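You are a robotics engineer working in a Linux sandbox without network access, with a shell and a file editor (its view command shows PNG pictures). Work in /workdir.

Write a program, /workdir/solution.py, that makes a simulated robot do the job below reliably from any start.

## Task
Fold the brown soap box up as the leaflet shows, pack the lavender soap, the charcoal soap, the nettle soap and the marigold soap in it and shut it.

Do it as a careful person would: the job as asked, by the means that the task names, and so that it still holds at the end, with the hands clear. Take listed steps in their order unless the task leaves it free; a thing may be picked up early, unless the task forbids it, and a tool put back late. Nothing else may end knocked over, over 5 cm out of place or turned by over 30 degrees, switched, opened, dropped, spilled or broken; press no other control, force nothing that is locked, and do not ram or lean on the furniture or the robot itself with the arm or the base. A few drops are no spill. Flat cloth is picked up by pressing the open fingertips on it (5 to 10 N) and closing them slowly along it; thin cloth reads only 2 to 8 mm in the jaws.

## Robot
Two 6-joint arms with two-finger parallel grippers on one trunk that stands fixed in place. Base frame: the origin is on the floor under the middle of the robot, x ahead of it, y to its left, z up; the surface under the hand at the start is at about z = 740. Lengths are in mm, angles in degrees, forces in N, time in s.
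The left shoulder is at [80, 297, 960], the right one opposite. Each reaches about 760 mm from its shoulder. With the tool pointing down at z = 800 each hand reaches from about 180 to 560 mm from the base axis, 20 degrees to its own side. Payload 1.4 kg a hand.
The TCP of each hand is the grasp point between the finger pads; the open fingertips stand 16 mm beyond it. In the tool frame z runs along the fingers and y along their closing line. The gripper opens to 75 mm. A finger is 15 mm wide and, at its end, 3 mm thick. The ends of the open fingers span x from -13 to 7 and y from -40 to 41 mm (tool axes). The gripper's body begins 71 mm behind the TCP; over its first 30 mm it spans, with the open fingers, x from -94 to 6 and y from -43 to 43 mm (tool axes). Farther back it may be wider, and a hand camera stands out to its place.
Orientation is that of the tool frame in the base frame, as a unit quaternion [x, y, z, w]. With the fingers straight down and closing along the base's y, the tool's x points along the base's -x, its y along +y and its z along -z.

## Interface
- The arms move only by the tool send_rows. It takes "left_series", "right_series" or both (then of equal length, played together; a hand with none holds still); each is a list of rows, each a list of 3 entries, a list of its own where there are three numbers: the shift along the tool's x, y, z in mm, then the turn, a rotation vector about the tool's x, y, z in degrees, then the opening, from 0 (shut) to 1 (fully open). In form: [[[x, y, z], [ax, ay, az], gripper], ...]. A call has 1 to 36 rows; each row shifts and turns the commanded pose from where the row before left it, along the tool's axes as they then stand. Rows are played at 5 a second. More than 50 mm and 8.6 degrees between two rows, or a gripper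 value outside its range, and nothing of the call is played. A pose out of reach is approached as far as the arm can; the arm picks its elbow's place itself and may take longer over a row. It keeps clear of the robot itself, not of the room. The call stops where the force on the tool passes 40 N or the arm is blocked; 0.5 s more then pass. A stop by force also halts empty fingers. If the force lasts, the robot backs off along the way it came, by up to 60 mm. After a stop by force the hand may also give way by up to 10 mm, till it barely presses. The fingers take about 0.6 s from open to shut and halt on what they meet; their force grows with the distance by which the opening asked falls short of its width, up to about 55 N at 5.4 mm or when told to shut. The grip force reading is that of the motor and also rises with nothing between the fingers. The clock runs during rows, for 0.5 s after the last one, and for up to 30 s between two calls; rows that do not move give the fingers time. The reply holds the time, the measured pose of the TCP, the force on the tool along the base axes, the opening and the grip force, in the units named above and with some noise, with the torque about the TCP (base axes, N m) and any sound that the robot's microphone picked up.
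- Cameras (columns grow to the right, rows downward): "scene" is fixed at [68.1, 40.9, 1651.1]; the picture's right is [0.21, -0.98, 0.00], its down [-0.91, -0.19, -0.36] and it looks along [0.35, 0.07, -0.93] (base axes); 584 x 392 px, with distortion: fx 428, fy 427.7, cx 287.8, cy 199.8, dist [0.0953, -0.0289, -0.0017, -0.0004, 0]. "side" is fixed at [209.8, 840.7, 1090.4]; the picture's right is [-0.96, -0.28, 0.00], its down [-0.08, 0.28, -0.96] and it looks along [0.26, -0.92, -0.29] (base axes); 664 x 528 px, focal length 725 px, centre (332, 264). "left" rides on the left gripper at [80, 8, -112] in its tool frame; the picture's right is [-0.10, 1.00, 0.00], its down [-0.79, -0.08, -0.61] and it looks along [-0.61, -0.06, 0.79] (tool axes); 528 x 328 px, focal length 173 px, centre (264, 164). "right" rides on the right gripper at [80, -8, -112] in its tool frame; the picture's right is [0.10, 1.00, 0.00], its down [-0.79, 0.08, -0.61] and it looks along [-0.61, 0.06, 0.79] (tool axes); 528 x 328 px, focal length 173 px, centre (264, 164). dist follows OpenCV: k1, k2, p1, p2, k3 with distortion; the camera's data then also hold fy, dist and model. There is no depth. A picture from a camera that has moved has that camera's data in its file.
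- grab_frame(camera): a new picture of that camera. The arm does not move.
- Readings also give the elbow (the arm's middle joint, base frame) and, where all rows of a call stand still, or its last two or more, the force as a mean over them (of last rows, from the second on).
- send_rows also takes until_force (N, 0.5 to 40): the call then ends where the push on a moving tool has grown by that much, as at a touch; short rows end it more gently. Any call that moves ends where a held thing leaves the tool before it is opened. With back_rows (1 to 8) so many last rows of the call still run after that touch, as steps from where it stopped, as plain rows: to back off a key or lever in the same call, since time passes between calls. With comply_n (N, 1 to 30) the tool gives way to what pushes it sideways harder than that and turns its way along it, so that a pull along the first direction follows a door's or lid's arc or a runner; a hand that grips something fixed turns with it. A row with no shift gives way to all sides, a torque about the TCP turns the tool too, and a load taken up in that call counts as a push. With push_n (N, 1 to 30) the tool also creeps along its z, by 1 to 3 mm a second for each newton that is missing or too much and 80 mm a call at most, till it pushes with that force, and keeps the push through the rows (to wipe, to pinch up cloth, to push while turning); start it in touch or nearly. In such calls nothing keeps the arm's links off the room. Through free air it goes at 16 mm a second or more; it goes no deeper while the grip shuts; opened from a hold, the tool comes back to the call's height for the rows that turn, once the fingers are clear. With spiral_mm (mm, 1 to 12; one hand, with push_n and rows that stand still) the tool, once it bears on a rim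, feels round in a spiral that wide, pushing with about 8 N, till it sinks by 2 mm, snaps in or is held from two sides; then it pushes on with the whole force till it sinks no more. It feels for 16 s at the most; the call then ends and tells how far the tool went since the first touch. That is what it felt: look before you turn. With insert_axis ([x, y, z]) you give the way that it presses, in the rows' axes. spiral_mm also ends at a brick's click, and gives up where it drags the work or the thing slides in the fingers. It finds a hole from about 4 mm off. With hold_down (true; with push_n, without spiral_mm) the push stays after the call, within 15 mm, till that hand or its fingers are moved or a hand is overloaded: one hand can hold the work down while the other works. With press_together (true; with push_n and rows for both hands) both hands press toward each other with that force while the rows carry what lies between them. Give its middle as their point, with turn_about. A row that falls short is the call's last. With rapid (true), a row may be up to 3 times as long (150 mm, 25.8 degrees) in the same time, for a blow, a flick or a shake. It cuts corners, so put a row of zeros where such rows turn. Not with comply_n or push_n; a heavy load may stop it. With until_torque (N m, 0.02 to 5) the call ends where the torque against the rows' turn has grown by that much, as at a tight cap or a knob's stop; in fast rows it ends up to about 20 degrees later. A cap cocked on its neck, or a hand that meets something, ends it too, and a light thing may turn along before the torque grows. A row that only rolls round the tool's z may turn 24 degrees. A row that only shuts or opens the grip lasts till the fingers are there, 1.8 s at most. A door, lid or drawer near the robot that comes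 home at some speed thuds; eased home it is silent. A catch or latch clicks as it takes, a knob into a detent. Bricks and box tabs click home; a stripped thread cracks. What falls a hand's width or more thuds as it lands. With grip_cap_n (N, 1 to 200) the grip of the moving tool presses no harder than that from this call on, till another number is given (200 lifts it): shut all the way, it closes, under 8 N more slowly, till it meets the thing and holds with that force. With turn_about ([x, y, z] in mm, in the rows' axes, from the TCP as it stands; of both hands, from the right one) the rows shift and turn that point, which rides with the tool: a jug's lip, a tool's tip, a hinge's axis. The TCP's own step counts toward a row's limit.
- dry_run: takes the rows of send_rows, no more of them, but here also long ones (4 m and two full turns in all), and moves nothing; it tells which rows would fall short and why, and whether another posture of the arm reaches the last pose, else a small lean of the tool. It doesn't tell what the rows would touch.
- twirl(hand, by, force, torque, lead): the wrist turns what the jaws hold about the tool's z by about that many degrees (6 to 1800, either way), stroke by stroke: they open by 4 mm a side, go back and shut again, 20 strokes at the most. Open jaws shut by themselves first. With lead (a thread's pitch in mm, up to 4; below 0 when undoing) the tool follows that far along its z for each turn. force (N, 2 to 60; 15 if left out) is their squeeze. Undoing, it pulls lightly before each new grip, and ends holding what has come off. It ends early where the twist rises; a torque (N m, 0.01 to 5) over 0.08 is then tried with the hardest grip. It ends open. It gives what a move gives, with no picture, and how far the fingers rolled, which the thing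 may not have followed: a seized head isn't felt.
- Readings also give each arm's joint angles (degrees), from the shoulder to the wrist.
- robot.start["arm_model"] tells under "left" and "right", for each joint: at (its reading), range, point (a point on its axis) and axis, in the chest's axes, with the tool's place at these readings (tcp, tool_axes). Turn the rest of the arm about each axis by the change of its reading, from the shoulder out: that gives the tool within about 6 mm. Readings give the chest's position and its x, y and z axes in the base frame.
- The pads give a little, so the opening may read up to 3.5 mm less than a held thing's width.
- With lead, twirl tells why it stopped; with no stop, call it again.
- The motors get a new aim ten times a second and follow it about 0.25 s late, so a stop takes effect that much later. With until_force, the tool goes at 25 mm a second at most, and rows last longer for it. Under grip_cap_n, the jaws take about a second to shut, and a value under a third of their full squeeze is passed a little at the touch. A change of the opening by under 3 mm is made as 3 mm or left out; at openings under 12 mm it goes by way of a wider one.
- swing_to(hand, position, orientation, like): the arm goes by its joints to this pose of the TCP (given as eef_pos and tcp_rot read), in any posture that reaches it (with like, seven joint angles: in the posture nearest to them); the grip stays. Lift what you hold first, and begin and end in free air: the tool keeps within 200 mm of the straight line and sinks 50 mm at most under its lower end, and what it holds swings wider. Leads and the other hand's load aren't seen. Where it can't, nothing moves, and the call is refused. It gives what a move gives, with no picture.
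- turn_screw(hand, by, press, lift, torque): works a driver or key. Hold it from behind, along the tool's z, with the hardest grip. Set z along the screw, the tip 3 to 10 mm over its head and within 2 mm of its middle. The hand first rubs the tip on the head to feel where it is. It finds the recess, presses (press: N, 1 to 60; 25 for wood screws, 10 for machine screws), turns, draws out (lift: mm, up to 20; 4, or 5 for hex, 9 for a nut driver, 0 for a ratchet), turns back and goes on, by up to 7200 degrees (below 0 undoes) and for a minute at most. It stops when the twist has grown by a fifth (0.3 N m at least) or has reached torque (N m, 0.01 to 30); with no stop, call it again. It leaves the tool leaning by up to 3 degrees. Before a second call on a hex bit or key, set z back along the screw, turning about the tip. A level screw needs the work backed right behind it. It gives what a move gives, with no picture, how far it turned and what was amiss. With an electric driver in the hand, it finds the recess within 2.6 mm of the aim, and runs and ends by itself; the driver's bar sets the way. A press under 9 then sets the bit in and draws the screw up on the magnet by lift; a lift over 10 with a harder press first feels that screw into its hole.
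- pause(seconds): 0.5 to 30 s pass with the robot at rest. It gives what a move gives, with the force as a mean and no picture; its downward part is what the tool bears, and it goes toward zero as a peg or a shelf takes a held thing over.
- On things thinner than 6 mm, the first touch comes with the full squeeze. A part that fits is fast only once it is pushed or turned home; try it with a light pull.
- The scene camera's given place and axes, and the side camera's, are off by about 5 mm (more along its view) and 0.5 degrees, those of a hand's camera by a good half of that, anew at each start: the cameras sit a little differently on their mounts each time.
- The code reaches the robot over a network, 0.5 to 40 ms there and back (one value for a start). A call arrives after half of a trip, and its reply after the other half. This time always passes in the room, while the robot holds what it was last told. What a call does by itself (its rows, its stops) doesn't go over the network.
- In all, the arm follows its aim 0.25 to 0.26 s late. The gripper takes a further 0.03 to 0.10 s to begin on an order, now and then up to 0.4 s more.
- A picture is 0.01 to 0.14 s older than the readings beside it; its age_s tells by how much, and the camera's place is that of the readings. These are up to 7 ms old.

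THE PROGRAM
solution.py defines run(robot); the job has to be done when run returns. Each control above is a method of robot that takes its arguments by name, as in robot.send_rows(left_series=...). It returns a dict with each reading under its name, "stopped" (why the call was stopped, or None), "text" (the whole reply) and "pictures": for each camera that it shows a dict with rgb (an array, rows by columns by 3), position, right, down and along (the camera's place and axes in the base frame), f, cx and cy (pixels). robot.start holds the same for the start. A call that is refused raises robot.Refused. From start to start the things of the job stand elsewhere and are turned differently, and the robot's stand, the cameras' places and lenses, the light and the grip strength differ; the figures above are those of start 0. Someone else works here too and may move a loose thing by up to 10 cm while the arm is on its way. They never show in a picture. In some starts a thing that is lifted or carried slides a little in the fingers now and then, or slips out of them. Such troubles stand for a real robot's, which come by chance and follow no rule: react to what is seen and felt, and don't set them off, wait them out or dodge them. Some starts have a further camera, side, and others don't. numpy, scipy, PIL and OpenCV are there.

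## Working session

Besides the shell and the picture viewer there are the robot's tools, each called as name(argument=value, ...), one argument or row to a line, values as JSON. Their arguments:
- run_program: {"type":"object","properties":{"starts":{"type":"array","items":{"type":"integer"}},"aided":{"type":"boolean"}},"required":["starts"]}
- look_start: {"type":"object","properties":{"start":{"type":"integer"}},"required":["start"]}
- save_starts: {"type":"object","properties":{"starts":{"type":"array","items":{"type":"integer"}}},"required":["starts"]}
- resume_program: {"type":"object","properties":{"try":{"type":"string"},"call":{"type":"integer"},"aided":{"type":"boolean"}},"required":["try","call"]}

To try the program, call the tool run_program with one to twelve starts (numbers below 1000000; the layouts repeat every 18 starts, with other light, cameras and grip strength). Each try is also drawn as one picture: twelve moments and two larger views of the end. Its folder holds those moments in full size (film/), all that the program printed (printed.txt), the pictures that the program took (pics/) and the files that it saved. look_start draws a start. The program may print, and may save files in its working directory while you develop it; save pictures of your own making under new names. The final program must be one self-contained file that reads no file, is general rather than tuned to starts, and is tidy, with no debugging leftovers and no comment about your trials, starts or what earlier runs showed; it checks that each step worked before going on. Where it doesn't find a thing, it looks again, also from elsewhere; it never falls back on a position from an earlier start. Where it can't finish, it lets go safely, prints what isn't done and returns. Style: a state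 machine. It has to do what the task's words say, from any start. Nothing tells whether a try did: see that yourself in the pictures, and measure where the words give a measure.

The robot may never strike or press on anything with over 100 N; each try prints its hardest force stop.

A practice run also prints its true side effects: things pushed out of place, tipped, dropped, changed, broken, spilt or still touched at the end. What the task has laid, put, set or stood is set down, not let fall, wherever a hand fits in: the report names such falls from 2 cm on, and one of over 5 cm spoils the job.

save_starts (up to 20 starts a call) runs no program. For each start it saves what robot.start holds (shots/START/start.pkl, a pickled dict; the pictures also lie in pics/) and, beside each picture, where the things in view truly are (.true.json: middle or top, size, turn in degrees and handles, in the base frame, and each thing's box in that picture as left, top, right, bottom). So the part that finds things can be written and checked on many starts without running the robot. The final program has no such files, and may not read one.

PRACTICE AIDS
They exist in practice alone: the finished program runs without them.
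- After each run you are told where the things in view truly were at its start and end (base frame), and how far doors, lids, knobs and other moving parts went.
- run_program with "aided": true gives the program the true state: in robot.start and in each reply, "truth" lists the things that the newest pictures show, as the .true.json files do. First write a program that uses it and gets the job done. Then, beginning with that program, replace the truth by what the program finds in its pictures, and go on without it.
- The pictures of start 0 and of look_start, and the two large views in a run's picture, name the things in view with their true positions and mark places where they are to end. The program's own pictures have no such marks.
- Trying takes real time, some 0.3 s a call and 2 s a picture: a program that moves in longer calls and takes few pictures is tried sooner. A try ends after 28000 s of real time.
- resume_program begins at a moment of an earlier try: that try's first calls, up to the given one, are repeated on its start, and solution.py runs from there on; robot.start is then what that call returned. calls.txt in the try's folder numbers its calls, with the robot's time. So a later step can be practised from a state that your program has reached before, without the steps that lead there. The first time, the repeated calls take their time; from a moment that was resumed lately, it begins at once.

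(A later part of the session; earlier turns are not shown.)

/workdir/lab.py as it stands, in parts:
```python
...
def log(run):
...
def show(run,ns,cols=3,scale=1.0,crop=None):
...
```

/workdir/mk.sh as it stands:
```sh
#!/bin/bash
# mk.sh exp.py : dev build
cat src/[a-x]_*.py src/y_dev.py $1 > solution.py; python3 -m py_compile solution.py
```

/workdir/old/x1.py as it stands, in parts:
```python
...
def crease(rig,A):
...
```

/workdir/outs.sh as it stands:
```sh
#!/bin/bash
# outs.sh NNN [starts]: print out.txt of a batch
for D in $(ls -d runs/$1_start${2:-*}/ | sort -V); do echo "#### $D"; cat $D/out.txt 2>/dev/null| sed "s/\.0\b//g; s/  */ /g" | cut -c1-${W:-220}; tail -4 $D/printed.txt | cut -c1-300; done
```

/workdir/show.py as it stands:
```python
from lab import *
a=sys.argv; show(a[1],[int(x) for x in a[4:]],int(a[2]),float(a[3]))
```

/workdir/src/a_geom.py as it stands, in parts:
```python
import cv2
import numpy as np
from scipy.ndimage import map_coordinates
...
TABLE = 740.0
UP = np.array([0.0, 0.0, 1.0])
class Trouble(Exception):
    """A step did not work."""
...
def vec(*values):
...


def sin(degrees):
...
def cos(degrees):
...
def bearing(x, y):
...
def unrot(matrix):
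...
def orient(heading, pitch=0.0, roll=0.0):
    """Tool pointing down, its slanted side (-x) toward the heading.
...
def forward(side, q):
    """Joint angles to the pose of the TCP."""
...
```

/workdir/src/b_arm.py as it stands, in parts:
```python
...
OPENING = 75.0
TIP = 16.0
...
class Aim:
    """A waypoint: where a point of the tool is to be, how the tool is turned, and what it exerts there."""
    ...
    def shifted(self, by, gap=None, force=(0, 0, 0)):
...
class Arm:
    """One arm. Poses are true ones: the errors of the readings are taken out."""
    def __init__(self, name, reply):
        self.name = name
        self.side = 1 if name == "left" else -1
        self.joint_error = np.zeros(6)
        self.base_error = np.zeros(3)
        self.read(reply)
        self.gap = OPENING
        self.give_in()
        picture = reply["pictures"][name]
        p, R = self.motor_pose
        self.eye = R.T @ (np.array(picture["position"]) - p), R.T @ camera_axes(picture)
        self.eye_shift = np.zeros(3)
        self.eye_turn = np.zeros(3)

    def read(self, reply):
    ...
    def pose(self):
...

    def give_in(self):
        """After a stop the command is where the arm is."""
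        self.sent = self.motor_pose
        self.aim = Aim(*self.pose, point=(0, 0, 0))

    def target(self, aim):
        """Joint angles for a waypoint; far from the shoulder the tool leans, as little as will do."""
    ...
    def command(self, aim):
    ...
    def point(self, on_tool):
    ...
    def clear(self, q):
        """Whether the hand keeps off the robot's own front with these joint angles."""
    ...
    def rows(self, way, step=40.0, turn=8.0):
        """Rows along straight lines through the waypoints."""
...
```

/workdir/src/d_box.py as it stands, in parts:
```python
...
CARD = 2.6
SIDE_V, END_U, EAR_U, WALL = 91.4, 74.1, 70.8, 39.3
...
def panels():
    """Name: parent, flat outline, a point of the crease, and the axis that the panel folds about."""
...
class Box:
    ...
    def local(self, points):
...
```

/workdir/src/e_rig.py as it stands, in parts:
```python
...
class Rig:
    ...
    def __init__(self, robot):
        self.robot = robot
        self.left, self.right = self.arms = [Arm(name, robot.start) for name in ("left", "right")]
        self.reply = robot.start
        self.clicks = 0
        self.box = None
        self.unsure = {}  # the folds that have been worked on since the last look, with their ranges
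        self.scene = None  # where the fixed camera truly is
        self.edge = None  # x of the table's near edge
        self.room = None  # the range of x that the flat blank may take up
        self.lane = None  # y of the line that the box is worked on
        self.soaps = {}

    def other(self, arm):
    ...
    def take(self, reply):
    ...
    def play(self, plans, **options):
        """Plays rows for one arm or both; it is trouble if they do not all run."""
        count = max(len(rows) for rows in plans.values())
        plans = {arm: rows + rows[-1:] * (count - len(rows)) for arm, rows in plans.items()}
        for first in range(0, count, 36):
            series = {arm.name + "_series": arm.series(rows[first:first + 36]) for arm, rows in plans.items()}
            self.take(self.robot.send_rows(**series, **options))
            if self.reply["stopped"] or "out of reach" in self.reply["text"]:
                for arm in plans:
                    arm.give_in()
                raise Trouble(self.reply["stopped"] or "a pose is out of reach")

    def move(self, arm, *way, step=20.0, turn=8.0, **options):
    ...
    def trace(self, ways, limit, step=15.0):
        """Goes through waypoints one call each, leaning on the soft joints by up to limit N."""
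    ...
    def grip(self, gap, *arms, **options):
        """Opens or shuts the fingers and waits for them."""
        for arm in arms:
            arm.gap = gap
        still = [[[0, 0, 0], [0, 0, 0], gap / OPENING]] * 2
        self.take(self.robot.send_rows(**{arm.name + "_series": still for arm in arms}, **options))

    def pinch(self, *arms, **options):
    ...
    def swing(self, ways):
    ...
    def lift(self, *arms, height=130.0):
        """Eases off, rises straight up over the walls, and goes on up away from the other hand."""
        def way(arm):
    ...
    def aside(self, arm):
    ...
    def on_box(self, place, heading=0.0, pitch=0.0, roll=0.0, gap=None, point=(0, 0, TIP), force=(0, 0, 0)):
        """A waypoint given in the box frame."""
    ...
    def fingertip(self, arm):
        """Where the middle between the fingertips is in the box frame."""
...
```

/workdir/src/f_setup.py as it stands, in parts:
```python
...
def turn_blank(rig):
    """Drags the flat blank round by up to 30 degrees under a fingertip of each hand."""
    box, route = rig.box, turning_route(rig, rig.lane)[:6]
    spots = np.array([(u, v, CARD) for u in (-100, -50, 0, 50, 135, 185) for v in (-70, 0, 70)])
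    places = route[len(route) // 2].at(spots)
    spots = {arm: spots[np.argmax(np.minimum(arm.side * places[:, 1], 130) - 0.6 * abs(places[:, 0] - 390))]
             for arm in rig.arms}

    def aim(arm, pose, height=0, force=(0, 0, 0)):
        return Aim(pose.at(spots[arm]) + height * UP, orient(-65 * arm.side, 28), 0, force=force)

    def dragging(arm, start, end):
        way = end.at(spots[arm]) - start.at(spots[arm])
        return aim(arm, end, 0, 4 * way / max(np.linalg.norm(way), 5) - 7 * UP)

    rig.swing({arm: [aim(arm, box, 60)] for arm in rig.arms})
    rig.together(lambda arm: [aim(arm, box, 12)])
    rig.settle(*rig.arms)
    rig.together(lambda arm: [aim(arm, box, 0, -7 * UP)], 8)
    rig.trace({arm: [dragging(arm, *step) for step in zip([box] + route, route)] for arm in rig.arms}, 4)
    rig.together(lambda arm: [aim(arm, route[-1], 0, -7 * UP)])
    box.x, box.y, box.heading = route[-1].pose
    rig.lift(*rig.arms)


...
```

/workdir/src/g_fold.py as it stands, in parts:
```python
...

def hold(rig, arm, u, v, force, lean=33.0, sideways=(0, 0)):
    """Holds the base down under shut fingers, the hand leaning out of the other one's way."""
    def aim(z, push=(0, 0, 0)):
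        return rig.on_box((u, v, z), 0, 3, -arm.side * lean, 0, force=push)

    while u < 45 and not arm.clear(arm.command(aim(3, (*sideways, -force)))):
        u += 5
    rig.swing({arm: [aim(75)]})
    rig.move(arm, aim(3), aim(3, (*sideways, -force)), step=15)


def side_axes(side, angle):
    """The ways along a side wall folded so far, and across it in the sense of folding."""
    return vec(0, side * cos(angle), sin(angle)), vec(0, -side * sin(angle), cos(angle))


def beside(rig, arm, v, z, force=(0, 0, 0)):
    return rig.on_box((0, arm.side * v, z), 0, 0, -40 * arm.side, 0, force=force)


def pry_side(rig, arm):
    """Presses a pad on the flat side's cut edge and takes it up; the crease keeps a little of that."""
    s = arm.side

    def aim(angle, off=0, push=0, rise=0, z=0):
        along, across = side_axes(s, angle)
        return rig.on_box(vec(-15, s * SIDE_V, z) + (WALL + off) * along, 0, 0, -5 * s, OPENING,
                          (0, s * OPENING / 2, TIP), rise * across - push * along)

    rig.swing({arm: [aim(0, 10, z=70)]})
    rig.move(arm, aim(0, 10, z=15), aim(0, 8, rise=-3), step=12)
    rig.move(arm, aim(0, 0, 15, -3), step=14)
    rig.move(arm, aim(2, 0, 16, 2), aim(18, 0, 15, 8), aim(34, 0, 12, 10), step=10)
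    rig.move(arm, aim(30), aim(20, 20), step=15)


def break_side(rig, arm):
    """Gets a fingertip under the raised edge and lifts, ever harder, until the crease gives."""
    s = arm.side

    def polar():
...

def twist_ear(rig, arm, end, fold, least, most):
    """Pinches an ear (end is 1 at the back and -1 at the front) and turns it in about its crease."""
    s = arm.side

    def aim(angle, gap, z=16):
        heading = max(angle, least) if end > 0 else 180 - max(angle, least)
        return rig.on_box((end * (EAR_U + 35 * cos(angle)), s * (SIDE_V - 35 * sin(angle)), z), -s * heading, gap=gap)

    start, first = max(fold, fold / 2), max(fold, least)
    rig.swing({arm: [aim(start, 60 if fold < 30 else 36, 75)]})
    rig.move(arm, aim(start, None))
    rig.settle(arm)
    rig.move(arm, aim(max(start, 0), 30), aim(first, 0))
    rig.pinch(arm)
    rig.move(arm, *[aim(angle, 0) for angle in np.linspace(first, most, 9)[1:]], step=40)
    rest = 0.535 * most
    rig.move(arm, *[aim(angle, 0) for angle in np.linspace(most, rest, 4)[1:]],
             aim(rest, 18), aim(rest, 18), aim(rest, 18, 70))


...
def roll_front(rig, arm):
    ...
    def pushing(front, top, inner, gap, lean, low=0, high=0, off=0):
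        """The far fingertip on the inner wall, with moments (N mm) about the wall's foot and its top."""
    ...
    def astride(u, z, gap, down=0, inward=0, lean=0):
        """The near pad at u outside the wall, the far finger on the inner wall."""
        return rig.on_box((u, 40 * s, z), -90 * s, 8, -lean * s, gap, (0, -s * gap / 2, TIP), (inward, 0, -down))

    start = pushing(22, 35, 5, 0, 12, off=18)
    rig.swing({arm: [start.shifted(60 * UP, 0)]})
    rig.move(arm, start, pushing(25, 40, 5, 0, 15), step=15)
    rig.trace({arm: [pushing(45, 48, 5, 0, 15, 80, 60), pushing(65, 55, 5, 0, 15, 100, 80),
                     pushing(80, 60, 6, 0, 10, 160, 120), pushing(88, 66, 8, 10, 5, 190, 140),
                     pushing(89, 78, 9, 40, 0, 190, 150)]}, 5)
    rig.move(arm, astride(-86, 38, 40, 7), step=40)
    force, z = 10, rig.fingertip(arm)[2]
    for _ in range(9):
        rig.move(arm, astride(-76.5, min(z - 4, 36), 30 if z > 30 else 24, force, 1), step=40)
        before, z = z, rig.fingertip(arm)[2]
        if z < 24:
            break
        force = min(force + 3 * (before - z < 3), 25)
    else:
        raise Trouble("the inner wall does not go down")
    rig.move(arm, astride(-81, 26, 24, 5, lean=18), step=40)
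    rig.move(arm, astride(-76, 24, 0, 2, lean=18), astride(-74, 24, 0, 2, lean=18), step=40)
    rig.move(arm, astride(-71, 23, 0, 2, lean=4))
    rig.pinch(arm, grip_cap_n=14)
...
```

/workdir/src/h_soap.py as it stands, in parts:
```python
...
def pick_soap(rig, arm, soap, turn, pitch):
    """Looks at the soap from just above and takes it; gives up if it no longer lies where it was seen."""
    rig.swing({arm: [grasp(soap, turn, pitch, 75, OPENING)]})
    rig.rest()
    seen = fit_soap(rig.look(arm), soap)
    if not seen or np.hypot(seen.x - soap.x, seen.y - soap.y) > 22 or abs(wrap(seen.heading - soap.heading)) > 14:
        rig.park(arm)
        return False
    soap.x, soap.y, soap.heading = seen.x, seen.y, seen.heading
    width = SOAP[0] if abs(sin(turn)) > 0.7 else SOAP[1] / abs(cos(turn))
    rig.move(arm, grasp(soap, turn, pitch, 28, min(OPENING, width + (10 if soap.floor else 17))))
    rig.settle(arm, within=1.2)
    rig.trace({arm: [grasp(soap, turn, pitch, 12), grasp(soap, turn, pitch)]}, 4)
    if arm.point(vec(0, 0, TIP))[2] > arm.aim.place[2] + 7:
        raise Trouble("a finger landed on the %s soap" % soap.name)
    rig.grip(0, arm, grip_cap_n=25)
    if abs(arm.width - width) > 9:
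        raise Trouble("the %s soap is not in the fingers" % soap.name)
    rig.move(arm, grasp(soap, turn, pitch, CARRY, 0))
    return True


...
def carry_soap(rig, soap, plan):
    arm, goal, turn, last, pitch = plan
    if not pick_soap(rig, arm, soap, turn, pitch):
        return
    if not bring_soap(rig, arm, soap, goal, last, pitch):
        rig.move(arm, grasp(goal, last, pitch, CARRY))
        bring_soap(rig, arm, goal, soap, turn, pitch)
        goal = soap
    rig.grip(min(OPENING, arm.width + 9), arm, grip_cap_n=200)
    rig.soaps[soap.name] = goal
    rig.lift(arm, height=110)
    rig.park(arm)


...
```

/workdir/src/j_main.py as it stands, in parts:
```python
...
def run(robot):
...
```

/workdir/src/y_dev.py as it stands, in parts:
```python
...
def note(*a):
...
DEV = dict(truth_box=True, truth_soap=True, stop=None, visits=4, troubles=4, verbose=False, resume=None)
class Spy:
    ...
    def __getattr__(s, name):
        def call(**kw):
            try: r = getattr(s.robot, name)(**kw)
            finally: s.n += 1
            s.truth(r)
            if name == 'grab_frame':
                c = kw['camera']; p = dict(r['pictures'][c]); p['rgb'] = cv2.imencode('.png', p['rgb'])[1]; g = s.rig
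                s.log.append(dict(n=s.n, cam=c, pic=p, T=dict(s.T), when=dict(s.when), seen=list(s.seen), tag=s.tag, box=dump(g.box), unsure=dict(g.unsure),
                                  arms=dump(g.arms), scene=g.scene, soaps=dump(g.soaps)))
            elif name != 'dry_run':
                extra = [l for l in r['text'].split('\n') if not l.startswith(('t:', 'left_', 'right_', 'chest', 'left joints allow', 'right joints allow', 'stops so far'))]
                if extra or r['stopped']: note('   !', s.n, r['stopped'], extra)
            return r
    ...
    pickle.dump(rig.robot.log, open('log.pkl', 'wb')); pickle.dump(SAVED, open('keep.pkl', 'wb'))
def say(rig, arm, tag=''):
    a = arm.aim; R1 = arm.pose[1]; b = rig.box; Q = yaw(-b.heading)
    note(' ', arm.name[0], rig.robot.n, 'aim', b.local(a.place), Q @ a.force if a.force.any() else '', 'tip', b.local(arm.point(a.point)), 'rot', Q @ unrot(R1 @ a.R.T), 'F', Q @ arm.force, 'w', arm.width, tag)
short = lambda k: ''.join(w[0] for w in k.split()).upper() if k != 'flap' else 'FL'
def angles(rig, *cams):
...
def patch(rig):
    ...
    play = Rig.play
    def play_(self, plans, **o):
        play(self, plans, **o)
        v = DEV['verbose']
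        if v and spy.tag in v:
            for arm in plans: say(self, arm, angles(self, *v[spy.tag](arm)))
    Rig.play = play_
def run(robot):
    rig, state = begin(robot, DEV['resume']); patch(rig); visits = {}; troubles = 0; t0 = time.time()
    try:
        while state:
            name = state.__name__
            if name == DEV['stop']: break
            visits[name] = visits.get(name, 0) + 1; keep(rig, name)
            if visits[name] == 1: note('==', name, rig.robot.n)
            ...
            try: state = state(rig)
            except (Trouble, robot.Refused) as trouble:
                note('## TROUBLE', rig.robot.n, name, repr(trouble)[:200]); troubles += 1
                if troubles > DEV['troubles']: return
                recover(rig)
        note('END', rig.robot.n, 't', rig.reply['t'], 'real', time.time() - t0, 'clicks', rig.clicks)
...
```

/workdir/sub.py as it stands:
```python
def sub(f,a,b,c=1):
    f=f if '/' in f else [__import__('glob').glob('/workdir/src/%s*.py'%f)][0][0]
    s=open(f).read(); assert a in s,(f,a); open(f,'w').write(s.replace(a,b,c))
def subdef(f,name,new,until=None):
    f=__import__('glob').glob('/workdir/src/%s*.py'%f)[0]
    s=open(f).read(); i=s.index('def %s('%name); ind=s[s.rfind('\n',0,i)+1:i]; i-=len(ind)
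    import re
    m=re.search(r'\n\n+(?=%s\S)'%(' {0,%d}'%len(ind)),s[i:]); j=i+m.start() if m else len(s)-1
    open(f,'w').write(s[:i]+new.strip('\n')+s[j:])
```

View /workdir/v/a.png

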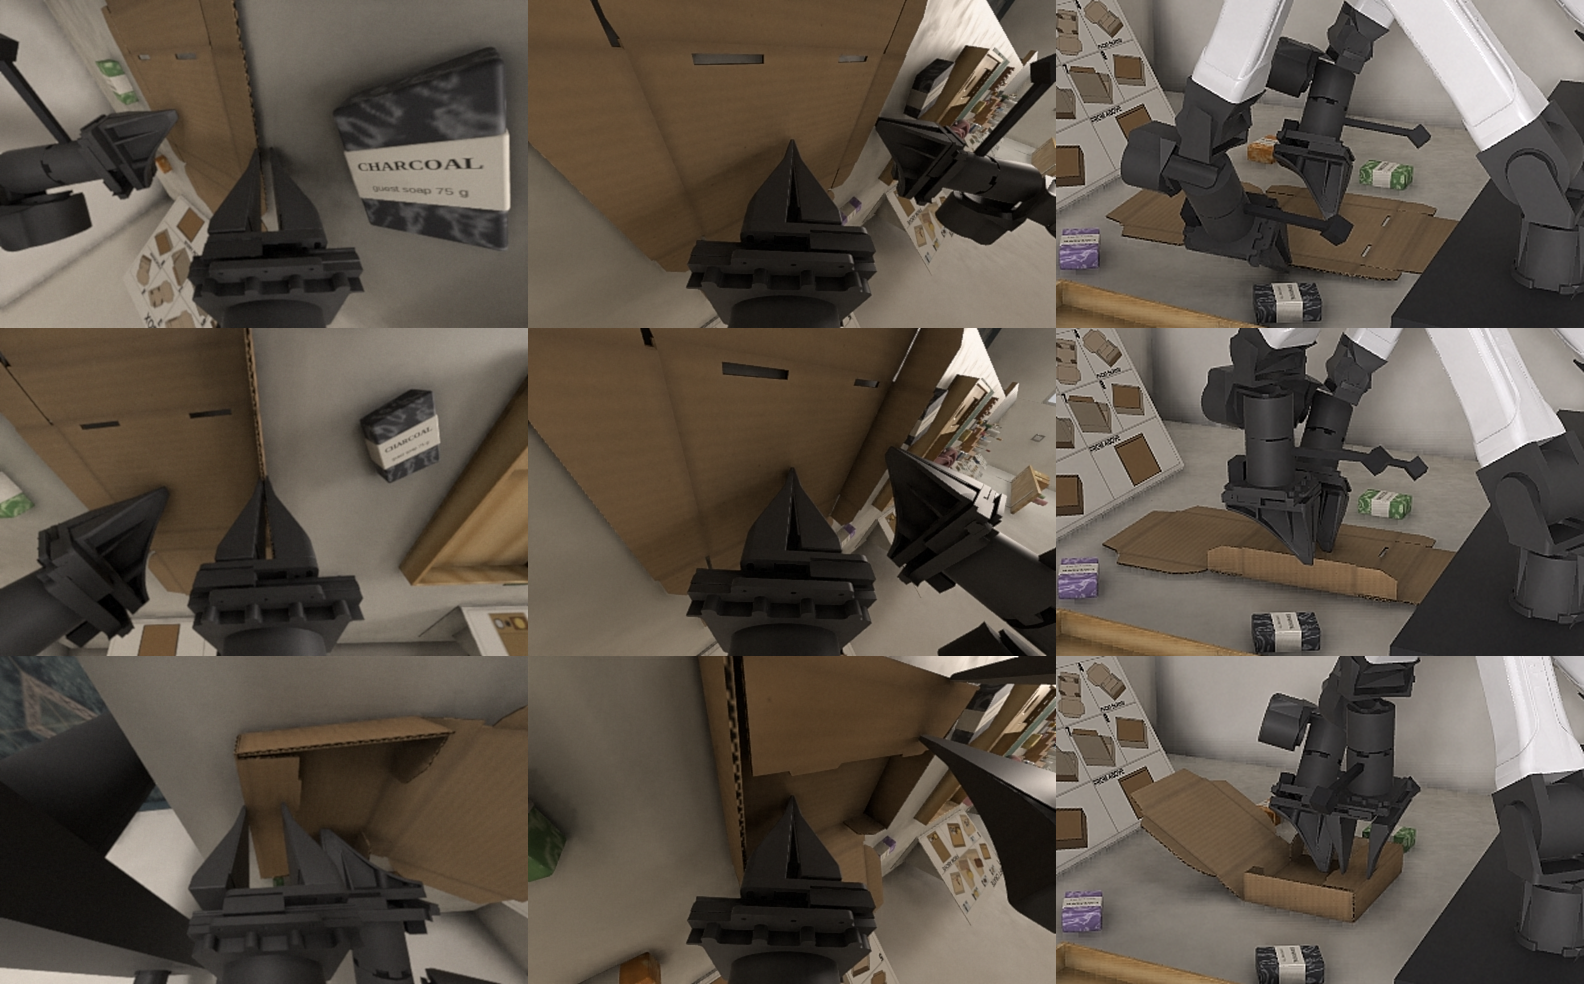

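```bash
cd /workdir
python3 - <<'E'
from sub import *
sub('a_','import cv2\n','import re\n\nimport cv2\n')
subdef('e_','play','''
    def send(self, series, options):
        """One call. Card that springs out of the fingers is no trouble: then it gives the row that it stopped in."""
        self.take(self.robot.send_rows(**{arm.name + "_series": rows for arm, rows in series.items()}, **options))
        stopped = self.reply["stopped"]
        if stopped and "left the tool" in stopped and not self.laden:
            for arm in self.arms:
                arm.sent = arm.motor_pose
            return int(re.search(r"\\d+", stopped)[0])
        if stopped or "out of reach" in self.reply["text"]:
            raise Trouble(stopped or "a pose is out of reach")
        return 0

    def play(self, plans, again=3, **options):
        """Plays rows for one arm or both; it is trouble if they do not all run."""
        count = max(len(rows) for rows in plans.values())
        plans = {arm: rows + rows[-1:] * (count - len(rows)) for arm, rows in plans.items()}
        for first in range(0, count, 36):
            row = self.send({arm: arm.series(rows[first:first + 36]) for arm, rows in plans.items()}, options)
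            if row and not again:
                raise Trouble("the card keeps slipping")
            if row:
                left = {arm: plans[arm][first + row - 1:] if arm in plans else arm.rows([arm.aim]) for arm in self.arms}
                return self.play({arm: rows[:1] * 2 + rows for arm, rows in left.items()}, again - 1, **options)
''')
sub('e_','''        still = [[[0, 0, 0], [0, 0, 0], gap / OPENING]] * 2
        self.take(self.robot.send_rows(**{arm.name + "_series": still for arm in arms}, **options))
''','''        if self.send(dict.fromkeys(arms, [[[0, 0, 0], [0, 0, 0], gap / OPENING]] * 2), options):
            self.play({arm: arm.rows([arm.aim]) * 3 for arm in self.arms})
''')
sub('e_','''        self.clicks = 0
''','''        self.clicks = 0
        self.laden = None  # the arm that holds a soap
''')
subdef('e_','let_go','''
    def nudge(self, steps, gaps, **options):
        """Shifts hands in the base frame from wherever their commands are, whatever comes of it."""
        series = {arm.name + "_series": [[(arm.motor_pose[1].T @ step).tolist(), [0, 0, 0], gaps[arm] / OPENING]
                                         for step in steps[arm]] for arm in steps}
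        self.take(self.robot.send_rows(**series, **options))

    def let_go(self):
        """From wherever the hands are: opens them, gets them up and brings their commands back in step."""
        def height(arm):
            return arm.point(vec(0, 0, TIP))[2] - TABLE

        arm, self.laden = self.laden, None
        if arm and arm.width > 20:
            self.nudge({arm: [-5 * UP] * int(np.clip(height(arm) / 5 - 1, 1, 30))}, {arm: 0}, until_force=7)
        gaps = {arm: min(OPENING, arm.width + 12 * (arm.width > max(0.7, arm.gap + 0.5))) for arm in self.arms}
        self.nudge(dict.fromkeys(self.arms, [0 * UP] * 2), gaps, grip_cap_n=200)
        for attempt in range(9):
            low = [arm for arm in self.arms if height(arm) < 120]
            if not low:
                break
            movers = low[attempt % len(low):][:1] if attempt % 3 == 2 else self.arms
            self.nudge({arm: [vec(0, arm.side * (2 if height(arm) < 48 else 12), 14 * (height(arm) < 170))] * 4
                        for arm in movers}, gaps)
        else:
            raise Trouble("a hand does not come free")
        for arm in sorted(self.arms, key=lambda arm: -arm.side * arm.pose[0][1]):
            aim = self.aside(arm)
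            p, R = forward(arm.side, arm.command(aim))
            self.take(self.robot.swing_to(hand=arm.name, position=p.tolist(),
                                          orientation=Rotation.from_matrix(R).as_quat().tolist()))
            if self.reply["stopped"]:
                raise Trouble(self.reply["stopped"])
            arm.sent, arm.aim, arm.gap = (p, R), aim, gaps[arm]
''')
sub('b_','''        self.give_in()
        picture''','''        self.sent = self.motor_pose
        self.aim = Aim(*self.pose, point=(0, 0, 0))
        picture''')
sub('b_','''    def give_in(self):
        """After a stop the command is where the arm is."""
        self.sent = self.motor_pose
        self.aim = Aim(*self.pose, point=(0, 0, 0))

''','')
sub('h_','''        raise Trouble("the %s soap is not in the fingers" % soap.name)
''','''        raise Trouble("the %s soap is not in the fingers" % soap.name)
    rig.laden = arm
''')
sub('h_','''    rig.grip(min(OPENING, arm.width + 9)''','''    rig.laden = None
    rig.grip(min(OPENING, arm.width + 9)''')
sub('f_','''    spots = np.array([(u, v, CARD) for u in (-100, -50, 0, 50, 135, 185) for v in (-70, 0, 70)])
''','''    spots = np.array([(u, v * side, CARD) for u, v in ((-139, 65), (-92, 110), (92, 110), (190, 101), (266, 55))
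                      for side in (1, -1)])
''')
sub('f_','np.minimum(arm.side * places[:, 1], 130) - 0.6 * abs(places[:, 0] - 390)','np.minimum(arm.side * places[:, 1], 200) - 0.7 * abs(places[:, 0] - 400)')
sub('f_','orient(-65 * arm.side, 28)','orient(-45 * arm.side, 12)')
s=open('src/g_fold.py').read()
i=s.index('def hold'); j=s.index('def twist_ear')
s=s[:i]+'''def hold(rig, arm, u, v, force, lean=33.0, sideways=(0, 0)):
    """Holds the base down under shut fingers, the hand leaning out of the other one's way."""
    def aim(z, push=(0, 0, 0)):
        return rig.on_box((u, v, z), 0, 3, -arm.side * lean, 0, force=push)

    while u < 45 and not arm.clear(arm.command(aim(3, (*sideways, -force)))):
        u += 5
    if rig.fingertip(arm)[2] < 20:
        rig.move(arm, arm.aim.shifted(0 * UP), arm.aim.shifted(12 * UP), aim(15))
    else:
        rig.swing({arm: [aim(75)]})
    rig.move(arm, aim(3), aim(3, (*sideways, -force)), step=15)


def at_side(rig, arm, angle, radius, roll, gap=30, force=0, push=0, z=0):
    """The outer fingertip under a side wall that is folded so far, bearing across it and pushing toward its crease."""
    s = arm.side
    along, across = vec(0, s * cos(angle), sin(angle)), vec(0, -s * sin(angle), cos(angle))
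    return rig.on_box(vec(-8, s * SIDE_V, z) + radius * along, 0, 0, -roll * s, gap, (0, s * gap / 2, TIP),
                      force * across - push * along)


def side_polar(rig, arm):
    """The angle and the distance at which the outer fingertip stands from the side's crease."""
    _, v, z = rig.box.local(arm.point(arm.aim.point))
    return bearing(arm.side * v - SIDE_V, z), np.hypot(arm.side * v - SIDE_V, z)


def pry_side(rig, arm):
    """Presses a pad on the flat side's cut edge and takes it up; the crease keeps a little of that."""
    def aim(angle, off=0, force=0, push=0, z=0):
        return at_side(rig, arm, angle, WALL + off, 8, 46, force, push, z)

    rig.swing({arm: [aim(0, 10, z=70)]})
    rig.move(arm, aim(0, 10, z=15), aim(0, 8, -3), step=12)
    rig.move(arm, aim(0, 0, -3, 15), step=14)
    rig.move(arm, aim(2, 0, 2, 16), aim(18, 0, 8, 15), aim(32, 0, 9, 12), step=10)
    rig.move(arm, aim(28), aim(20, 14), step=15)


def break_side(rig, arm):
    """Gets a fingertip under the raised edge and lifts, ever harder, until the crease gives."""
    rig.move(arm, at_side(rig, arm, 20, 56, 40), at_side(rig, arm, 0, 50, 40, force=-2, z=1),
             at_side(rig, arm, 0, 31, 40, force=-1, push=3, z=1), step=12)
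    force, (angle, radius) = 7, side_polar(rig, arm)
    for _ in range(10):
        rig.move(arm, at_side(rig, arm, angle + 8, min(radius, 38) - 2, 40, 30, force, 0.3 * force), step=14)
        before, (angle, radius) = angle, side_polar(rig, arm)
        if angle > 50 or radius > 44:
            break
        force = min(force + 1.5 * (angle - before < 6), 14)
    rig.move(arm, at_side(rig, arm, angle - 6, 39, 40), at_side(rig, arm, 16, 44, 40), step=15)


def raise_side(rig, arm):
    """Folds a side wall up and presses it well over, so that it springs back to upright."""
    s, name, holder = arm.side, arm.name + " side", rig.other(arm)
    rig.unsure = {name: (-5, 125), arm.name + " front ear": (-70, 20), arm.name + " back ear": (-70, 20)}

    def aim(angle, force=0, radius=29):
        return at_side(rig, arm, angle, radius, np.interp(angle, (20, 60, 100), (40, 25, 10)), 30, force,
                       0.2 * force * (angle < 130), 3)

    if rig.box.folds[name] < 18:
        hold(rig, holder, -8, -10 * s, 25, 35, (0, 6 * s))
        pry_side(rig, arm)
        rig.move(holder, holder.aim.shifted(0 * UP, force=-25 * UP))
        break_side(rig, arm)
    else:
        rig.swing({arm: [aim(0, 0, 54).shifted(70 * UP, 30)]})
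    hold(rig, holder, -8, -30 * s, 20, 35)
    rig.move(arm, aim(6, 0, 48), aim(0, 0, 25), aim(30, 4, 24), step=10)
    force, (angle, radius) = 4, side_polar(rig, arm)
    for _ in range(14):
        rig.move(arm, aim(angle + 17, force, 24), step=14)
        before, (angle, radius) = angle, side_polar(rig, arm)
        if angle > 122 or radius > 42:
            break
        force = min(force + 1.5 * (angle - before < 8), 12)
    if angle > 122 and radius < 38:
        rig.trace({arm: [aim(135, 7), aim(145, 12), aim(155, 18), aim(165, 24), aim(170, 27)]}, 4)
        rig.move(arm, aim(150, 3), aim(125, 0, 32), aim(100, 0, 33), aim(62, 0, 38), step=15)
    rig.box.folds.update({name: 88, arm.name + " front ear": -35, arm.name + " back ear": -35})
    rig.lift(arm, holder)


'''+s[j:]
open('src/g_fold.py','w').write(s)
sub('g_','''pushing(89, 78, 9, 40, 0, 190, 150)]}, 5)
    rig.move(arm, astride(-86, 38, 40, 7), step=40)
    force, z = 10, rig.fingertip(arm)[2]
    for _ in range(9):
        rig.move(arm, astride(-76.5, min(z - 4, 36), 30 if z > 30 else 24, force, 1), step=40)
        before, z = z, rig.fingertip(arm)[2]
''','''pushing(89, 78, 9, 44, 0, 190, 150)]}, 5)
    rig.move(arm, astride(-89, 34, 44, 6, lean=-13), step=40)
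    force, z = 9, rig.fingertip(arm)[2]
    for _ in range(10):
        gap, lean = np.interp(z, (27, 32, 38, 42), (24, 30, 31, 40)), np.interp(z, (28, 36), (0, -13))
        rig.move(arm, astride(np.interp(z, (38, 42), (-77, -86)), z - 4 + lean / 3, gap, force, 1, lean), step=40)
        before, z = z, rig.fingertip(arm)[2]
''')
sub('y_',"if extra or r['stopped']: note('   !', s.n, r['stopped'], extra)","if extra or r['stopped']: note('   !', s.n, [l.replace('the commanded pose is now the measured one', '').replace('approached as far as the arm can', '') for l in extra])")
sub('y_',"repr(trouble)[:200]","str(trouble)[:60]")
sub('y_','''            for arm in plans: say(self, arm, angles(self, *v[spy.tag](arm)))''','''            for arm in plans:
                c = v[spy.tag](arm)
                if c is not None and self.fingertip(arm)[2] < DEV.get('below', 60): say(self, arm, angles(self, *c))''')
sub('y_',"def play_(self, plans, **o):\n        play(self, plans, **o)","def play_(self, plans, *a, **o):\n        play(self, plans, *a, **o)")
sub('y_',"'aim', b.local(a.place), Q @ a.force if a.force.any() else '', 'tip', b.local(arm.point(a.point)), 'rot', Q @ unrot(R1 @ a.R.T), 'F', Q @ arm.force, 'w', arm.width, tag)","ints(b.local(a.place)), ints(Q @ a.force) if a.force.any() else '', 'tip', ints(b.local(arm.point(a.point))), 'rot', ints(Q @ unrot(R1 @ a.R.T)), 'F', ints(Q @ arm.force), 'w%.0f' % arm.width, tag)")
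sub('y_','def say(',"ints = lambda v: ','.join('%d' % round(x) for x in v)\ndef say(")
E
cat > e.py <<'E'
DEV.update(troubles=2)
E
./mk.sh e.py
```

```text
(no output)
```

run_program(
  starts=[9,12,3],
  aided=true,
)

```text
start 9: the program ran to its end; ended at 567 s after 393 calls; force stops 0; side effects: none; picture: runs/072_start9/film.png
truly, at the start (base frame, mm): brown soap box middle [374.0, 34.0, 741.0], turned -86.0 degrees; lavender soap middle [606.0, 240.0, 752.0], turned -57.0 degrees; brown soap box inside top [376.0, 34.0, 743.0], turned -86.0 degrees; charcoal soap middle [328.0, 259.0, 752.0], turned 31.0 degrees; nettle soap middle [359.0, -174.0, 752.0], turned 147.0 degrees; marigold soap middle [561.0, -206.0, 752.0], turned 85.0 degrees; brown soap box right front ear middle [287.0, -84.0, 741.0], turned to 0.0 degrees (shut 90.0, open 0.0); brown soap box right side middle [382.0, -77.0, 741.0], turned to 0.0 degrees (shut 90.0, open 0.0); brown soap box left front ear middle [271.0, 138.0, 741.0], turned to 0.0 degrees (shut 90.0, open 0.0); brown soap box front wall middle [280.0, 27.0, 741.0], turned to -0.0 degrees (shut 90.0, open 0.0); brown soap box wall top middle [258.0, 25.0, 741.0], turned to -0.0 degrees (shut 90.0, open 0.0); brown soap box left side middle [366.0, 145.0, 741.0], turned to 0.0 degrees (shut 90.0, open 0.0); brown soap box inner wall middle [235.0, 24.0, 741.0], turned to -0.0 degrees (shut 90.0, open 0.0); brown soap box right back ear middle [475.0, -70.0, 741.0], turned to 0.0 degrees (shut 90.0, open 0.0); brown soap box back wall middle [467.0, 41.0, 741.0], turned to -0.0 degrees (shut 90.0, open 0.0); brown soap box left back ear middle [459.0, 151.0, 741.0], turned to 0.0 degrees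 (shut 90.0, open 0.0)
truly, at the end (base frame, mm): brown soap box middle [396.0, 23.0, 741.0], turned -97.0 degrees; lavender soap middle [606.0, 240.0, 752.0], turned -57.0 degrees; brown soap box inside top [398.0, 23.0, 743.0], turned -97.0 degrees; charcoal soap middle [328.0, 259.0, 752.0], turned 31.0 degrees; nettle soap middle [361.0, -177.0, 752.0], turned 179.0 degrees; marigold soap middle [561.0, -206.0, 752.0], turned 85.0 degrees; gift crate middle [408.0, 450.0, 756.0], turned -90.0 degrees; brown soap box left front ear middle [330.0, 100.0, 762.0], turned to 80.8 degrees (shut 90.0, open 0.0); brown soap box left side middle [407.0, 114.0, 761.0], turned to 88.1 degrees (shut 90.0, open 0.0); brown soap box inner wall middle [282.0, 37.0, 769.0], turned to 1.1 degrees (shut 90.0, open 0.0); brown soap box right side middle [385.0, -70.0, 761.0], turned to 84.1 degrees (shut 90.0, open 0.0); brown soap box wall top middle [283.0, 37.0, 746.0], turned to 83.2 degrees (shut 90.0, open 0.0); brown soap box right front ear middle [314.0, -37.0, 763.0], turned to 81.4 degrees (shut 90.0, open 0.0); brown soap box front wall middle [303.0, 35.0, 742.0], turned to 1.7 degrees (shut 90.0, open 0.0); brown soap box left back ear middle [473.0, 84.0, 762.0], turned to 93.9 degrees (shut 90.0, open 0.0); brown soap box right back ear middle [457.0, -56.0, 763.0], turned to 91.9 degrees (shut 90.0, open 0.0)
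truly, parts that move: brown soap box right front ear turns from 90 (shut) to 0 (open) degrees: 0 at the start, -44.7 to 158.9 on the way, 81.4 at the end; brown soap box right side turns from 90 (shut) to 0 (open) degrees: 0 at the start, 0 to 151.8 on the way, 84.1 at the end; brown soap box left front ear turns from 90 (shut) to 0 (open) degrees: 0 at the start, -78.8 to 157.7 on the way, 80.8 at the end; brown soap box front wall turns from 90 (shut) to 0 (open) degrees: -0 at the start, -8.6 to 51.4 on the way, 1.7 at the end; brown soap box wall top turns from 90 (shut) to 0 (open) degrees: -0 at the start, -0 to 155.6 on the way, 83.2 at the end; brown soap box left side turns from 90 (shut) to 0 (open) degrees: 0 at the start, 0 to 161 on the way, 88.1 at the end; brown soap box inner wall turns from 90 (shut) to 0 (open) degrees: -0 at the start, -1.4 to 11.3 on the way, 1.1 at the end; brown soap box right back ear turns from 90 (shut) to 0 (open) degrees: 0 at the start, -44.6 to 172.1 on the way, 91.9 at the end

start 12: the program ran to its end; ended at 756 s after 543 calls; force stops 1, the hardest at 40 N; side effects: soap box front is still touched; soap box inner is still touched; picture: runs/072_start12/film.png
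truly, at the start (base frame, mm): brown soap box middle [403.0, 59.0, 741.0], turned -128.0 degrees; lavender soap middle [346.0, 275.0, 752.0], turned -130.0 degrees; brown soap box inside top [404.0, 57.0, 743.0], turned -128.0 degrees; charcoal soap middle [451.0, 239.0, 752.0], turned 179.0 degrees; nettle soap middle [301.0, -172.0, 752.0], turned -5.0 degrees; marigold soap middle [476.0, -278.0, 752.0], turned -13.0 degrees; brown soap box left front ear middle [397.0, 204.0, 741.0], turned to 0.0 degrees (shut 90.0, open 0.0); brown soap box right side middle [334.0, -29.0, 741.0], turned to 0.0 degrees (shut 90.0, open 0.0); brown soap box right back ear middle [407.0, -86.0, 741.0], turned to 0.0 degrees (shut 90.0, open 0.0); brown soap box front wall middle [329.0, 116.0, 741.0], turned to -0.0 degrees (shut 90.0, open 0.0); brown soap box wall top middle [311.0, 131.0, 741.0], turned to 0.0 degrees (shut 90.0, open 0.0); brown soap box inner wall middle [293.0, 144.0, 741.0], turned to 0.0 degrees (shut 90.0, open 0.0); brown soap box left side middle [471.0, 146.0, 741.0], turned to 0.0 degrees (shut 90.0, open 0.0); brown soap box right front ear middle [260.0, 30.0, 741.0], turned to 0.0 degrees (shut 90.0, open 0.0); brown soap box right lid wing middle [485.0, -136.0, 741.0], turned to 0.0 degrees (shut 90.0, open 0.0); brown soap box back wall middle [476.0, 1.0, 741.0], turned to -0.0 degrees (shut 90.0, open 0.0)
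truly, at the end (base frame, mm): brown soap box middle [348.0, 29.0, 741.0], turned -92.0 degrees; lavender soap middle [325.0, 78.0, 755.0], turned 88.0 degrees; brown soap box inside top [349.0, 29.0, 743.0], turned -92.0 degrees; charcoal soap middle [384.0, 74.0, 755.0], turned 88.0 degrees; nettle soap middle [379.0, -17.0, 755.0], turned 88.0 degrees; marigold soap middle [320.0, -16.0, 755.0], turned 88.0 degrees; brown soap box wall top middle [277.0, 30.0, 781.0], turned to 87.3 degrees (shut 90.0, open 0.0); brown soap box inner wall middle [280.0, 30.0, 762.0], turned to 93.5 degrees (shut 90.0, open 0.0); brown soap box front wall middle [273.0, 31.0, 761.0], turned to 89.8 degrees (shut 90.0, open 0.0); brown soap box right side middle [345.0, -63.0, 761.0], turned to 90.2 degrees (shut 90.0, open 0.0); brown soap box right back ear middle [416.0, -42.0, 761.0], turned to 91.9 degrees (shut 90.0, open 0.0); brown soap box left lid wing middle [514.0, 126.0, 806.0], turned to 7.2 degrees (shut 90.0, open 0.0); brown soap box lid flap middle [566.0, 23.0, 857.0], turned to 62.1 degrees (shut 90.0, open 0.0); brown soap box lid middle [511.0, 24.0, 803.0], turned to -0.3 degrees (shut 90.0, open 0.0); brown soap box left side middle [350.0, 120.0, 761.0], turned to 91.1 degrees (shut 90.0, open 0.0); brown soap box back wall middle [438.0, 26.0, 753.0], turned to 34.8 degrees (shut 90.0, open 0.0)
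truly, parts that move: brown soap box left front ear turns from 90 (shut) to 0 (open) degrees: 0 at the start, -27.6 to 161.3 on the way, 89.5 at the end; brown soap box right side turns from 90 (shut) to 0 (open) degrees: 0 at the start, -0.1 to 153.6 on the way, 90.2 at the end; brown soap box right back ear turns from 90 (shut) to 0 (open) degrees: 0 at the start, -50.5 to 172.1 on the way, 91.9 at the end; brown soap box front wall turns from 90 (shut) to 0 (open) degrees: -0 at the start, -0.4 to 91.2 on the way, 89.8 at the end; brown soap box wall top turns from 90 (shut) to 0 (open) degrees: 0 at the start, 0 to 98.5 on the way, 87.3 at the end; brown soap box inner wall turns from 90 (shut) to 0 (open) degrees: 0 at the start, 0 to 120 on the way, 93.5 at the end; brown soap box left side turns from 90 (shut) to 0 (open) degrees: 0 at the start, 0 to 146.5 on the way, 91.1 at the end; brown soap box right front ear turns from 90 (shut) to 0 (open) degrees: 0 at the start, -50.6 to 160.1 on the way, 89.5 at the end

start 3: the program ran to its end; ended at 141 s after 122 calls; force stops 0; side effects: soap box is still touched; picture: runs/072_start3/film.png
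truly, at the start (base frame, mm): brown soap box middle [341.0, -75.0, 741.0], turned -67.0 degrees; lavender soap middle [303.0, 152.0, 752.0], turned 151.0 degrees; brown soap box inside top [343.0, -74.0, 743.0], turned -67.0 degrees; charcoal soap middle [425.0, 133.0, 752.0], turned 111.0 degrees; nettle soap middle [539.0, -260.0, 752.0], turned -41.0 degrees; marigold soap middle [306.0, -329.0, 752.0], turned 45.0 degrees; brown soap box left side middle [299.0, 28.0, 741.0], turned to -0.0 degrees (shut 90.0, open 0.0); brown soap box left back ear middle [385.0, 63.0, 741.0], turned to 0.0 degrees (shut 90.0, open 0.0); brown soap box left front ear middle [211.0, -9.0, 741.0], turned to 0.0 degrees (shut 90.0, open 0.0); brown soap box left lid wing middle [473.0, 90.0, 741.0], turned to 0.0 degrees (shut 90.0, open 0.0); brown soap box back wall middle [428.0, -39.0, 741.0], turned to 0.0 degrees (shut 90.0, open 0.0); brown soap box right front ear middle [296.0, -214.0, 741.0], turned to 0.0 degrees (shut 90.0, open 0.0); brown soap box wall top middle [234.0, -120.0, 741.0], turned to 0.0 degrees (shut 90.0, open 0.0); brown soap box front wall middle [255.0, -111.0, 741.0], turned to 0.0 degrees (shut 90.0, open 0.0); brown soap box inner wall middle [213.0, -128.0, 741.0], turned to 0.0 degrees (shut 90.0, open 0.0); brown soap box right side middle [384.0, -178.0, 741.0], turned to 0.0 degrees (shut 90.0, open 0.0)
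truly, at the end (base frame, mm): brown soap box middle [331.0, -97.0, 741.0], turned -66.0 degrees; lavender soap middle [303.0, 152.0, 752.0], turned 151.0 degrees; brown soap box inside top [333.0, -96.0, 743.0], turned -66.0 degrees; charcoal soap middle [418.0, 147.0, 752.0], turned -179.0 degrees; nettle soap middle [539.0, -260.0, 752.0], turned -41.0 degrees; marigold soap middle [306.0, -329.0, 752.0], turned 45.0 degrees; brown soap box left side middle [288.0, 1.0, 754.0], turned to 39.0 degrees (shut 90.0, open 0.0); brown soap box right side middle [376.0, -198.0, 742.0], turned to 0.1 degrees (shut 90.0, open 0.0); brown soap box front wall middle [245.0, -135.0, 742.0], turned to 0.3 degrees (shut 90.0, open 0.0); brown soap box left front ear middle [201.0, -38.0, 754.0], turned to 0.0 degrees (shut 90.0, open 0.0); brown soap box back wall middle [417.0, -59.0, 741.0], turned to 0.0 degrees (shut 90.0, open 0.0); brown soap box left back ear middle [373.0, 38.0, 754.0], turned to 0.1 degrees (shut 90.0, open 0.0); brown soap box right front ear middle [290.0, -237.0, 742.0], turned to 0.0 degrees (shut 90.0, open 0.0); brown soap box wall top middle [225.0, -144.0, 742.0], turned to -0.0 degrees (shut 90.0, open 0.0); brown soap box right back ear middle [461.0, -160.0, 742.0], turned to 0.1 degrees (shut 90.0, open 0.0); brown soap box inner wall middle [204.0, -153.0, 742.0], turned to -0.0 degrees (shut 90.0, open 0.0)
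truly, parts that move: brown soap box left side turns from 90 (shut) to 0 (open) degrees: -0 at the start, -0 to 87 on the way, 39 at the end; brown soap box left back ear turns from 90 (shut) to 0 (open) degrees: 0 at the start, 0 to 0.1 on the way, 0.1 at the end; brown soap box left front ear turns from 90 (shut) to 0 (open) degrees: 0 at the start, 0 to 0 on the way, 0 at the end; brown soap box left lid wing turns from 90 (shut) to 0 (open) degrees: 0 at the start, 0 to 0 on the way, -0 at the end; brown soap box back wall turns from 90 (shut) to 0 (open) degrees: 0 at the start, 0 to 0.1 on the way, 0 at the end; brown soap box right front ear turns from 90 (shut) to 0 (open) degrees: 0 at the start, 0 to 0 on the way, 0 at the end; brown soap box wall top turns from 90 (shut) to 0 (open) degrees: 0 at the start, 0 to 0 on the way, -0 at the end; brown soap box front wall turns from 90 (shut) to 0 (open) degrees: 0 at the start, 0 to 0.3 on the way, 0.3 at the end
```

```bash
cd /workdir; ./outs.sh 072
```

```text
#### runs/072_start3/
== surveying 0
survey 341,-72,22.4 edge 155 room [148. 626.] stations [343. 395. 345.]
off [-0.3 2.9 -0.6]
== clearing 42
 > carry_soap 43 charcoal 
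 left (427,135,110) ->(420,150) (180, 360, 0)
 T 341,-72,22.4 
== turning 69
== raising_sides 69
 > raise_side 69 left
 ! 75 ['stopped in row 7 (left hand): the arm was blocked (hand on something outside); ']
 l 75 -8,125,21 0,-15,1 tip -6,136,20 rot 2,-1,-1 F 1,1,0 w46 
 r 75 -8,-10,3 0,6,-25 tip -10,-9,9 rot 1,1,0 F 0,-1,1 w0 
## TROUBLE 78 raising_sides stopped in row 7 (left hand): the arm was blocked (hand on s
 T 341,-72,22.4 LS=8 
 > raise_side 90 left
 ! 99 ["left hand out of reach, : row 6 (row 6: the arm would meet the robot's body; short by 8 mm and 1 degrees)"]
 l 99 -8,122,1 0,-3,-1 tip -8,143,21 rot 1,0,0 F 1,-4,-1 w30 
 r 99 -8,-10,3 0,0,-25 tip -7,-12,1 rot -1,0,0 F 2,0,24 w0 
## TROUBLE 102 raising_sides a pose is out of reach
 T 330,-94,23.4 LS=39 
 > raise_side 115 left
 ! 119 ["left hand out of reach, : row 5 (row 5: the arm would meet the robot's body; short by 3 mm and 0 degrees)"]
 l 119 -8,112,15 0,-3,3 tip -7,141,32 rot -4,0,0 F 0,0,3 w30 
 r 119 -8,-30,3 0,0,-20 tip -9,-32,1 rot -1,0,0 F 1,0,19 w0 
## TROUBLE 122 raising_sides a pose is out of reach
#### runs/072_start9/
== surveying 0
survey 377,38,3.7 edge 215 room [175. 661.] stations [360 395 345]
off [ 2.9 4.4 -0.3]
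== clearing 42
 > carry_soap 43 nettle 
 right (361,-170,147) ->(360,-170) (180, 360, 0)
 T 377,38,3.7 
== turning 71
== raising_sides 71
 > raise_side 71 left
 T 377,38,3.7 LS=88 LFE=-39 LBE=-39 
 > raise_side 110 right
 T 376,38,3.7 RS=86 RFE=-33 RBE=-33 
== folding_back_ears 149
 > fold_ear 149 left 1
 T 375,40,4.7 LS=85 LBE=95 
 > fold_ear 173 right 1
 T 375,37,4.7 RBE=95 
== easing_back 197
 > tip_tray 197
 T 377,38,4.7 B=8 LS=88 
 > raise_back 217
 T 377,38,4.7 B=35 LW=10 
== folding_front_ears 229
 > shift_box 229 395
 T 397,19,-0.3 
 > fold_ear 243 left -1
 T 393,26,1.7 LFE=81 
 > fold_ear 258 right -1
 T 391,19,-0.3 RFE=82 
== folding_front 274
 > fold_front 274
 T 394,22,-3.3 F=11 T=53 RBE=92 
 > fold_front 311
 T 394,23,-3.3 F=1 T=90 LS=80 
 > fold_front 339
 T 396,25,-5.3 T=83 LS=86 
 > fold_front 366
 T 399,27,-7.3 LS=88 
GAVE UP folding_front
#### runs/072_start12/
== surveying 0
survey 404,59,-38.1 edge 215 room [175. 667.] stations [360 395 345]
off [ 0.8 0.2 -0.1]
== clearing 42
 > carry_soap 43 lavender 
 left (347,275,-130) ->(275,290) (180, 360, 0)
 T 404,59,-38.1 
== turning 67
 > turn_blank 67
 T 385,48,-15.1 
== raising_sides 85
 > raise_side 85 left
 T 385,49,-15.1 LS=82 LFE=-11 LBE=-11 
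 > raise_side 125 right
 ! 134 ['stopped in row 10 (right hand): the force on the tool passed its limit at 40 N (the readings are from after the stop); ']
 l 134 -8,10,3 0,0,-25 tip -10,5,10 rot -2,1,1 F 2,0,1 w0 
 r 134 -8,-122,1 0,3,-1 tip -9,-140,3 rot 0,1,-1 F 0,0,-1 w30 
## TROUBLE 137 raising_sides stopped in row 10 (right hand): the force on the tool passed
 T 385,49,-15.1 RS=8 
 > raise_side 149 right
 ! 154 ['stopped in row 9 (right hand): the arm was blocked (hand on something outside); ']
 l 154 -8,10,3 0,-6,-25 tip -9,6,10 rot -2,1,0 F 1,1,0 w0 
 r 154 -8,-131,0 0,15,-3 tip -6,-136,2 rot -1,0,1 F 0,0,0 w46 
## TROUBLE 157 raising_sides stopped in row 9 (right hand): the arm was blocked (hand on 
 T 385,49,-15.1 
 > raise_side 170 right
 T 384,49,-15.1 RS=86 RFE=-35 RBE=-35 
== folding_back_ears 203
 > shift_box 203 360
 T 360,31,-0.1 
 > fold_ear 217 left 1
 T 359,32,-0.1 LS=81 LBE=94 
 > fold_ear 239 right 1
 T 358,31,-0.1 RS=83 RBE=94 
== easing_back 261
 > tip_tray 261
 T 360,31,-1.1 B=9 LS=82 
 > raise_back 282
 T 360,31,-1.1 B=35 LW=7 
== folding_front_ears 293
 > shift_box 293 395
 T 393,28,-1.1 
 > fold_ear 306 left -1
 T 394,31,-1.1 LFE=83 
 > fold_ear 322 right -1
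 T 391,26,-2.1 RS=86 RFE=83 
== folding_front 339
 > fold_front 339
 ! 370 ['heard: click, click']
 T 392,27,-3.1 F=89 T=80 I=99 LS=92 LFE=90 RS=90 RFE=90 
 > seat_front 378
 T 392,27,-3.1 T=89 I=90 
== packing 392
 > shift_box 392 345
 T 346,32,-0.1 
 > carry_soap 407 nettle 
 right (301,-172,-5) ->(382,-11) (0, 0, 0)
 T 346,32,-0.1 
 > carry_soap 432 charcoal 
 left (452,239,179) ->(382,75) (180, 180, 0)
 T 346,32,-0.1 LBE=90 
 > carry_soap 456 lavender 
 left (279,289,180) ->(322,75) (180, 180, 0)
 T 346,32,-0.1 
 > carry_soap 479 marigold 
 right (476,-278,-13) ->(322,-11) (0, 0, 0)
 T 346,32,-0.1 
== folding_flap 505
 > fold_flap 505
 T 349,29,-1.1 T=87 I=92 
 > fold_flap 530
 l 540 86,42,189 tip 86,39,196 rot -1,-1,-1 F -1,0,1 w0 
 r 540 -71,-60,24 0,0,-10 tip -73,-61,21 rot -1,0,0 F -1,-1,10 w9 
## TROUBLE 543 folding_flap no card between the fingers
```

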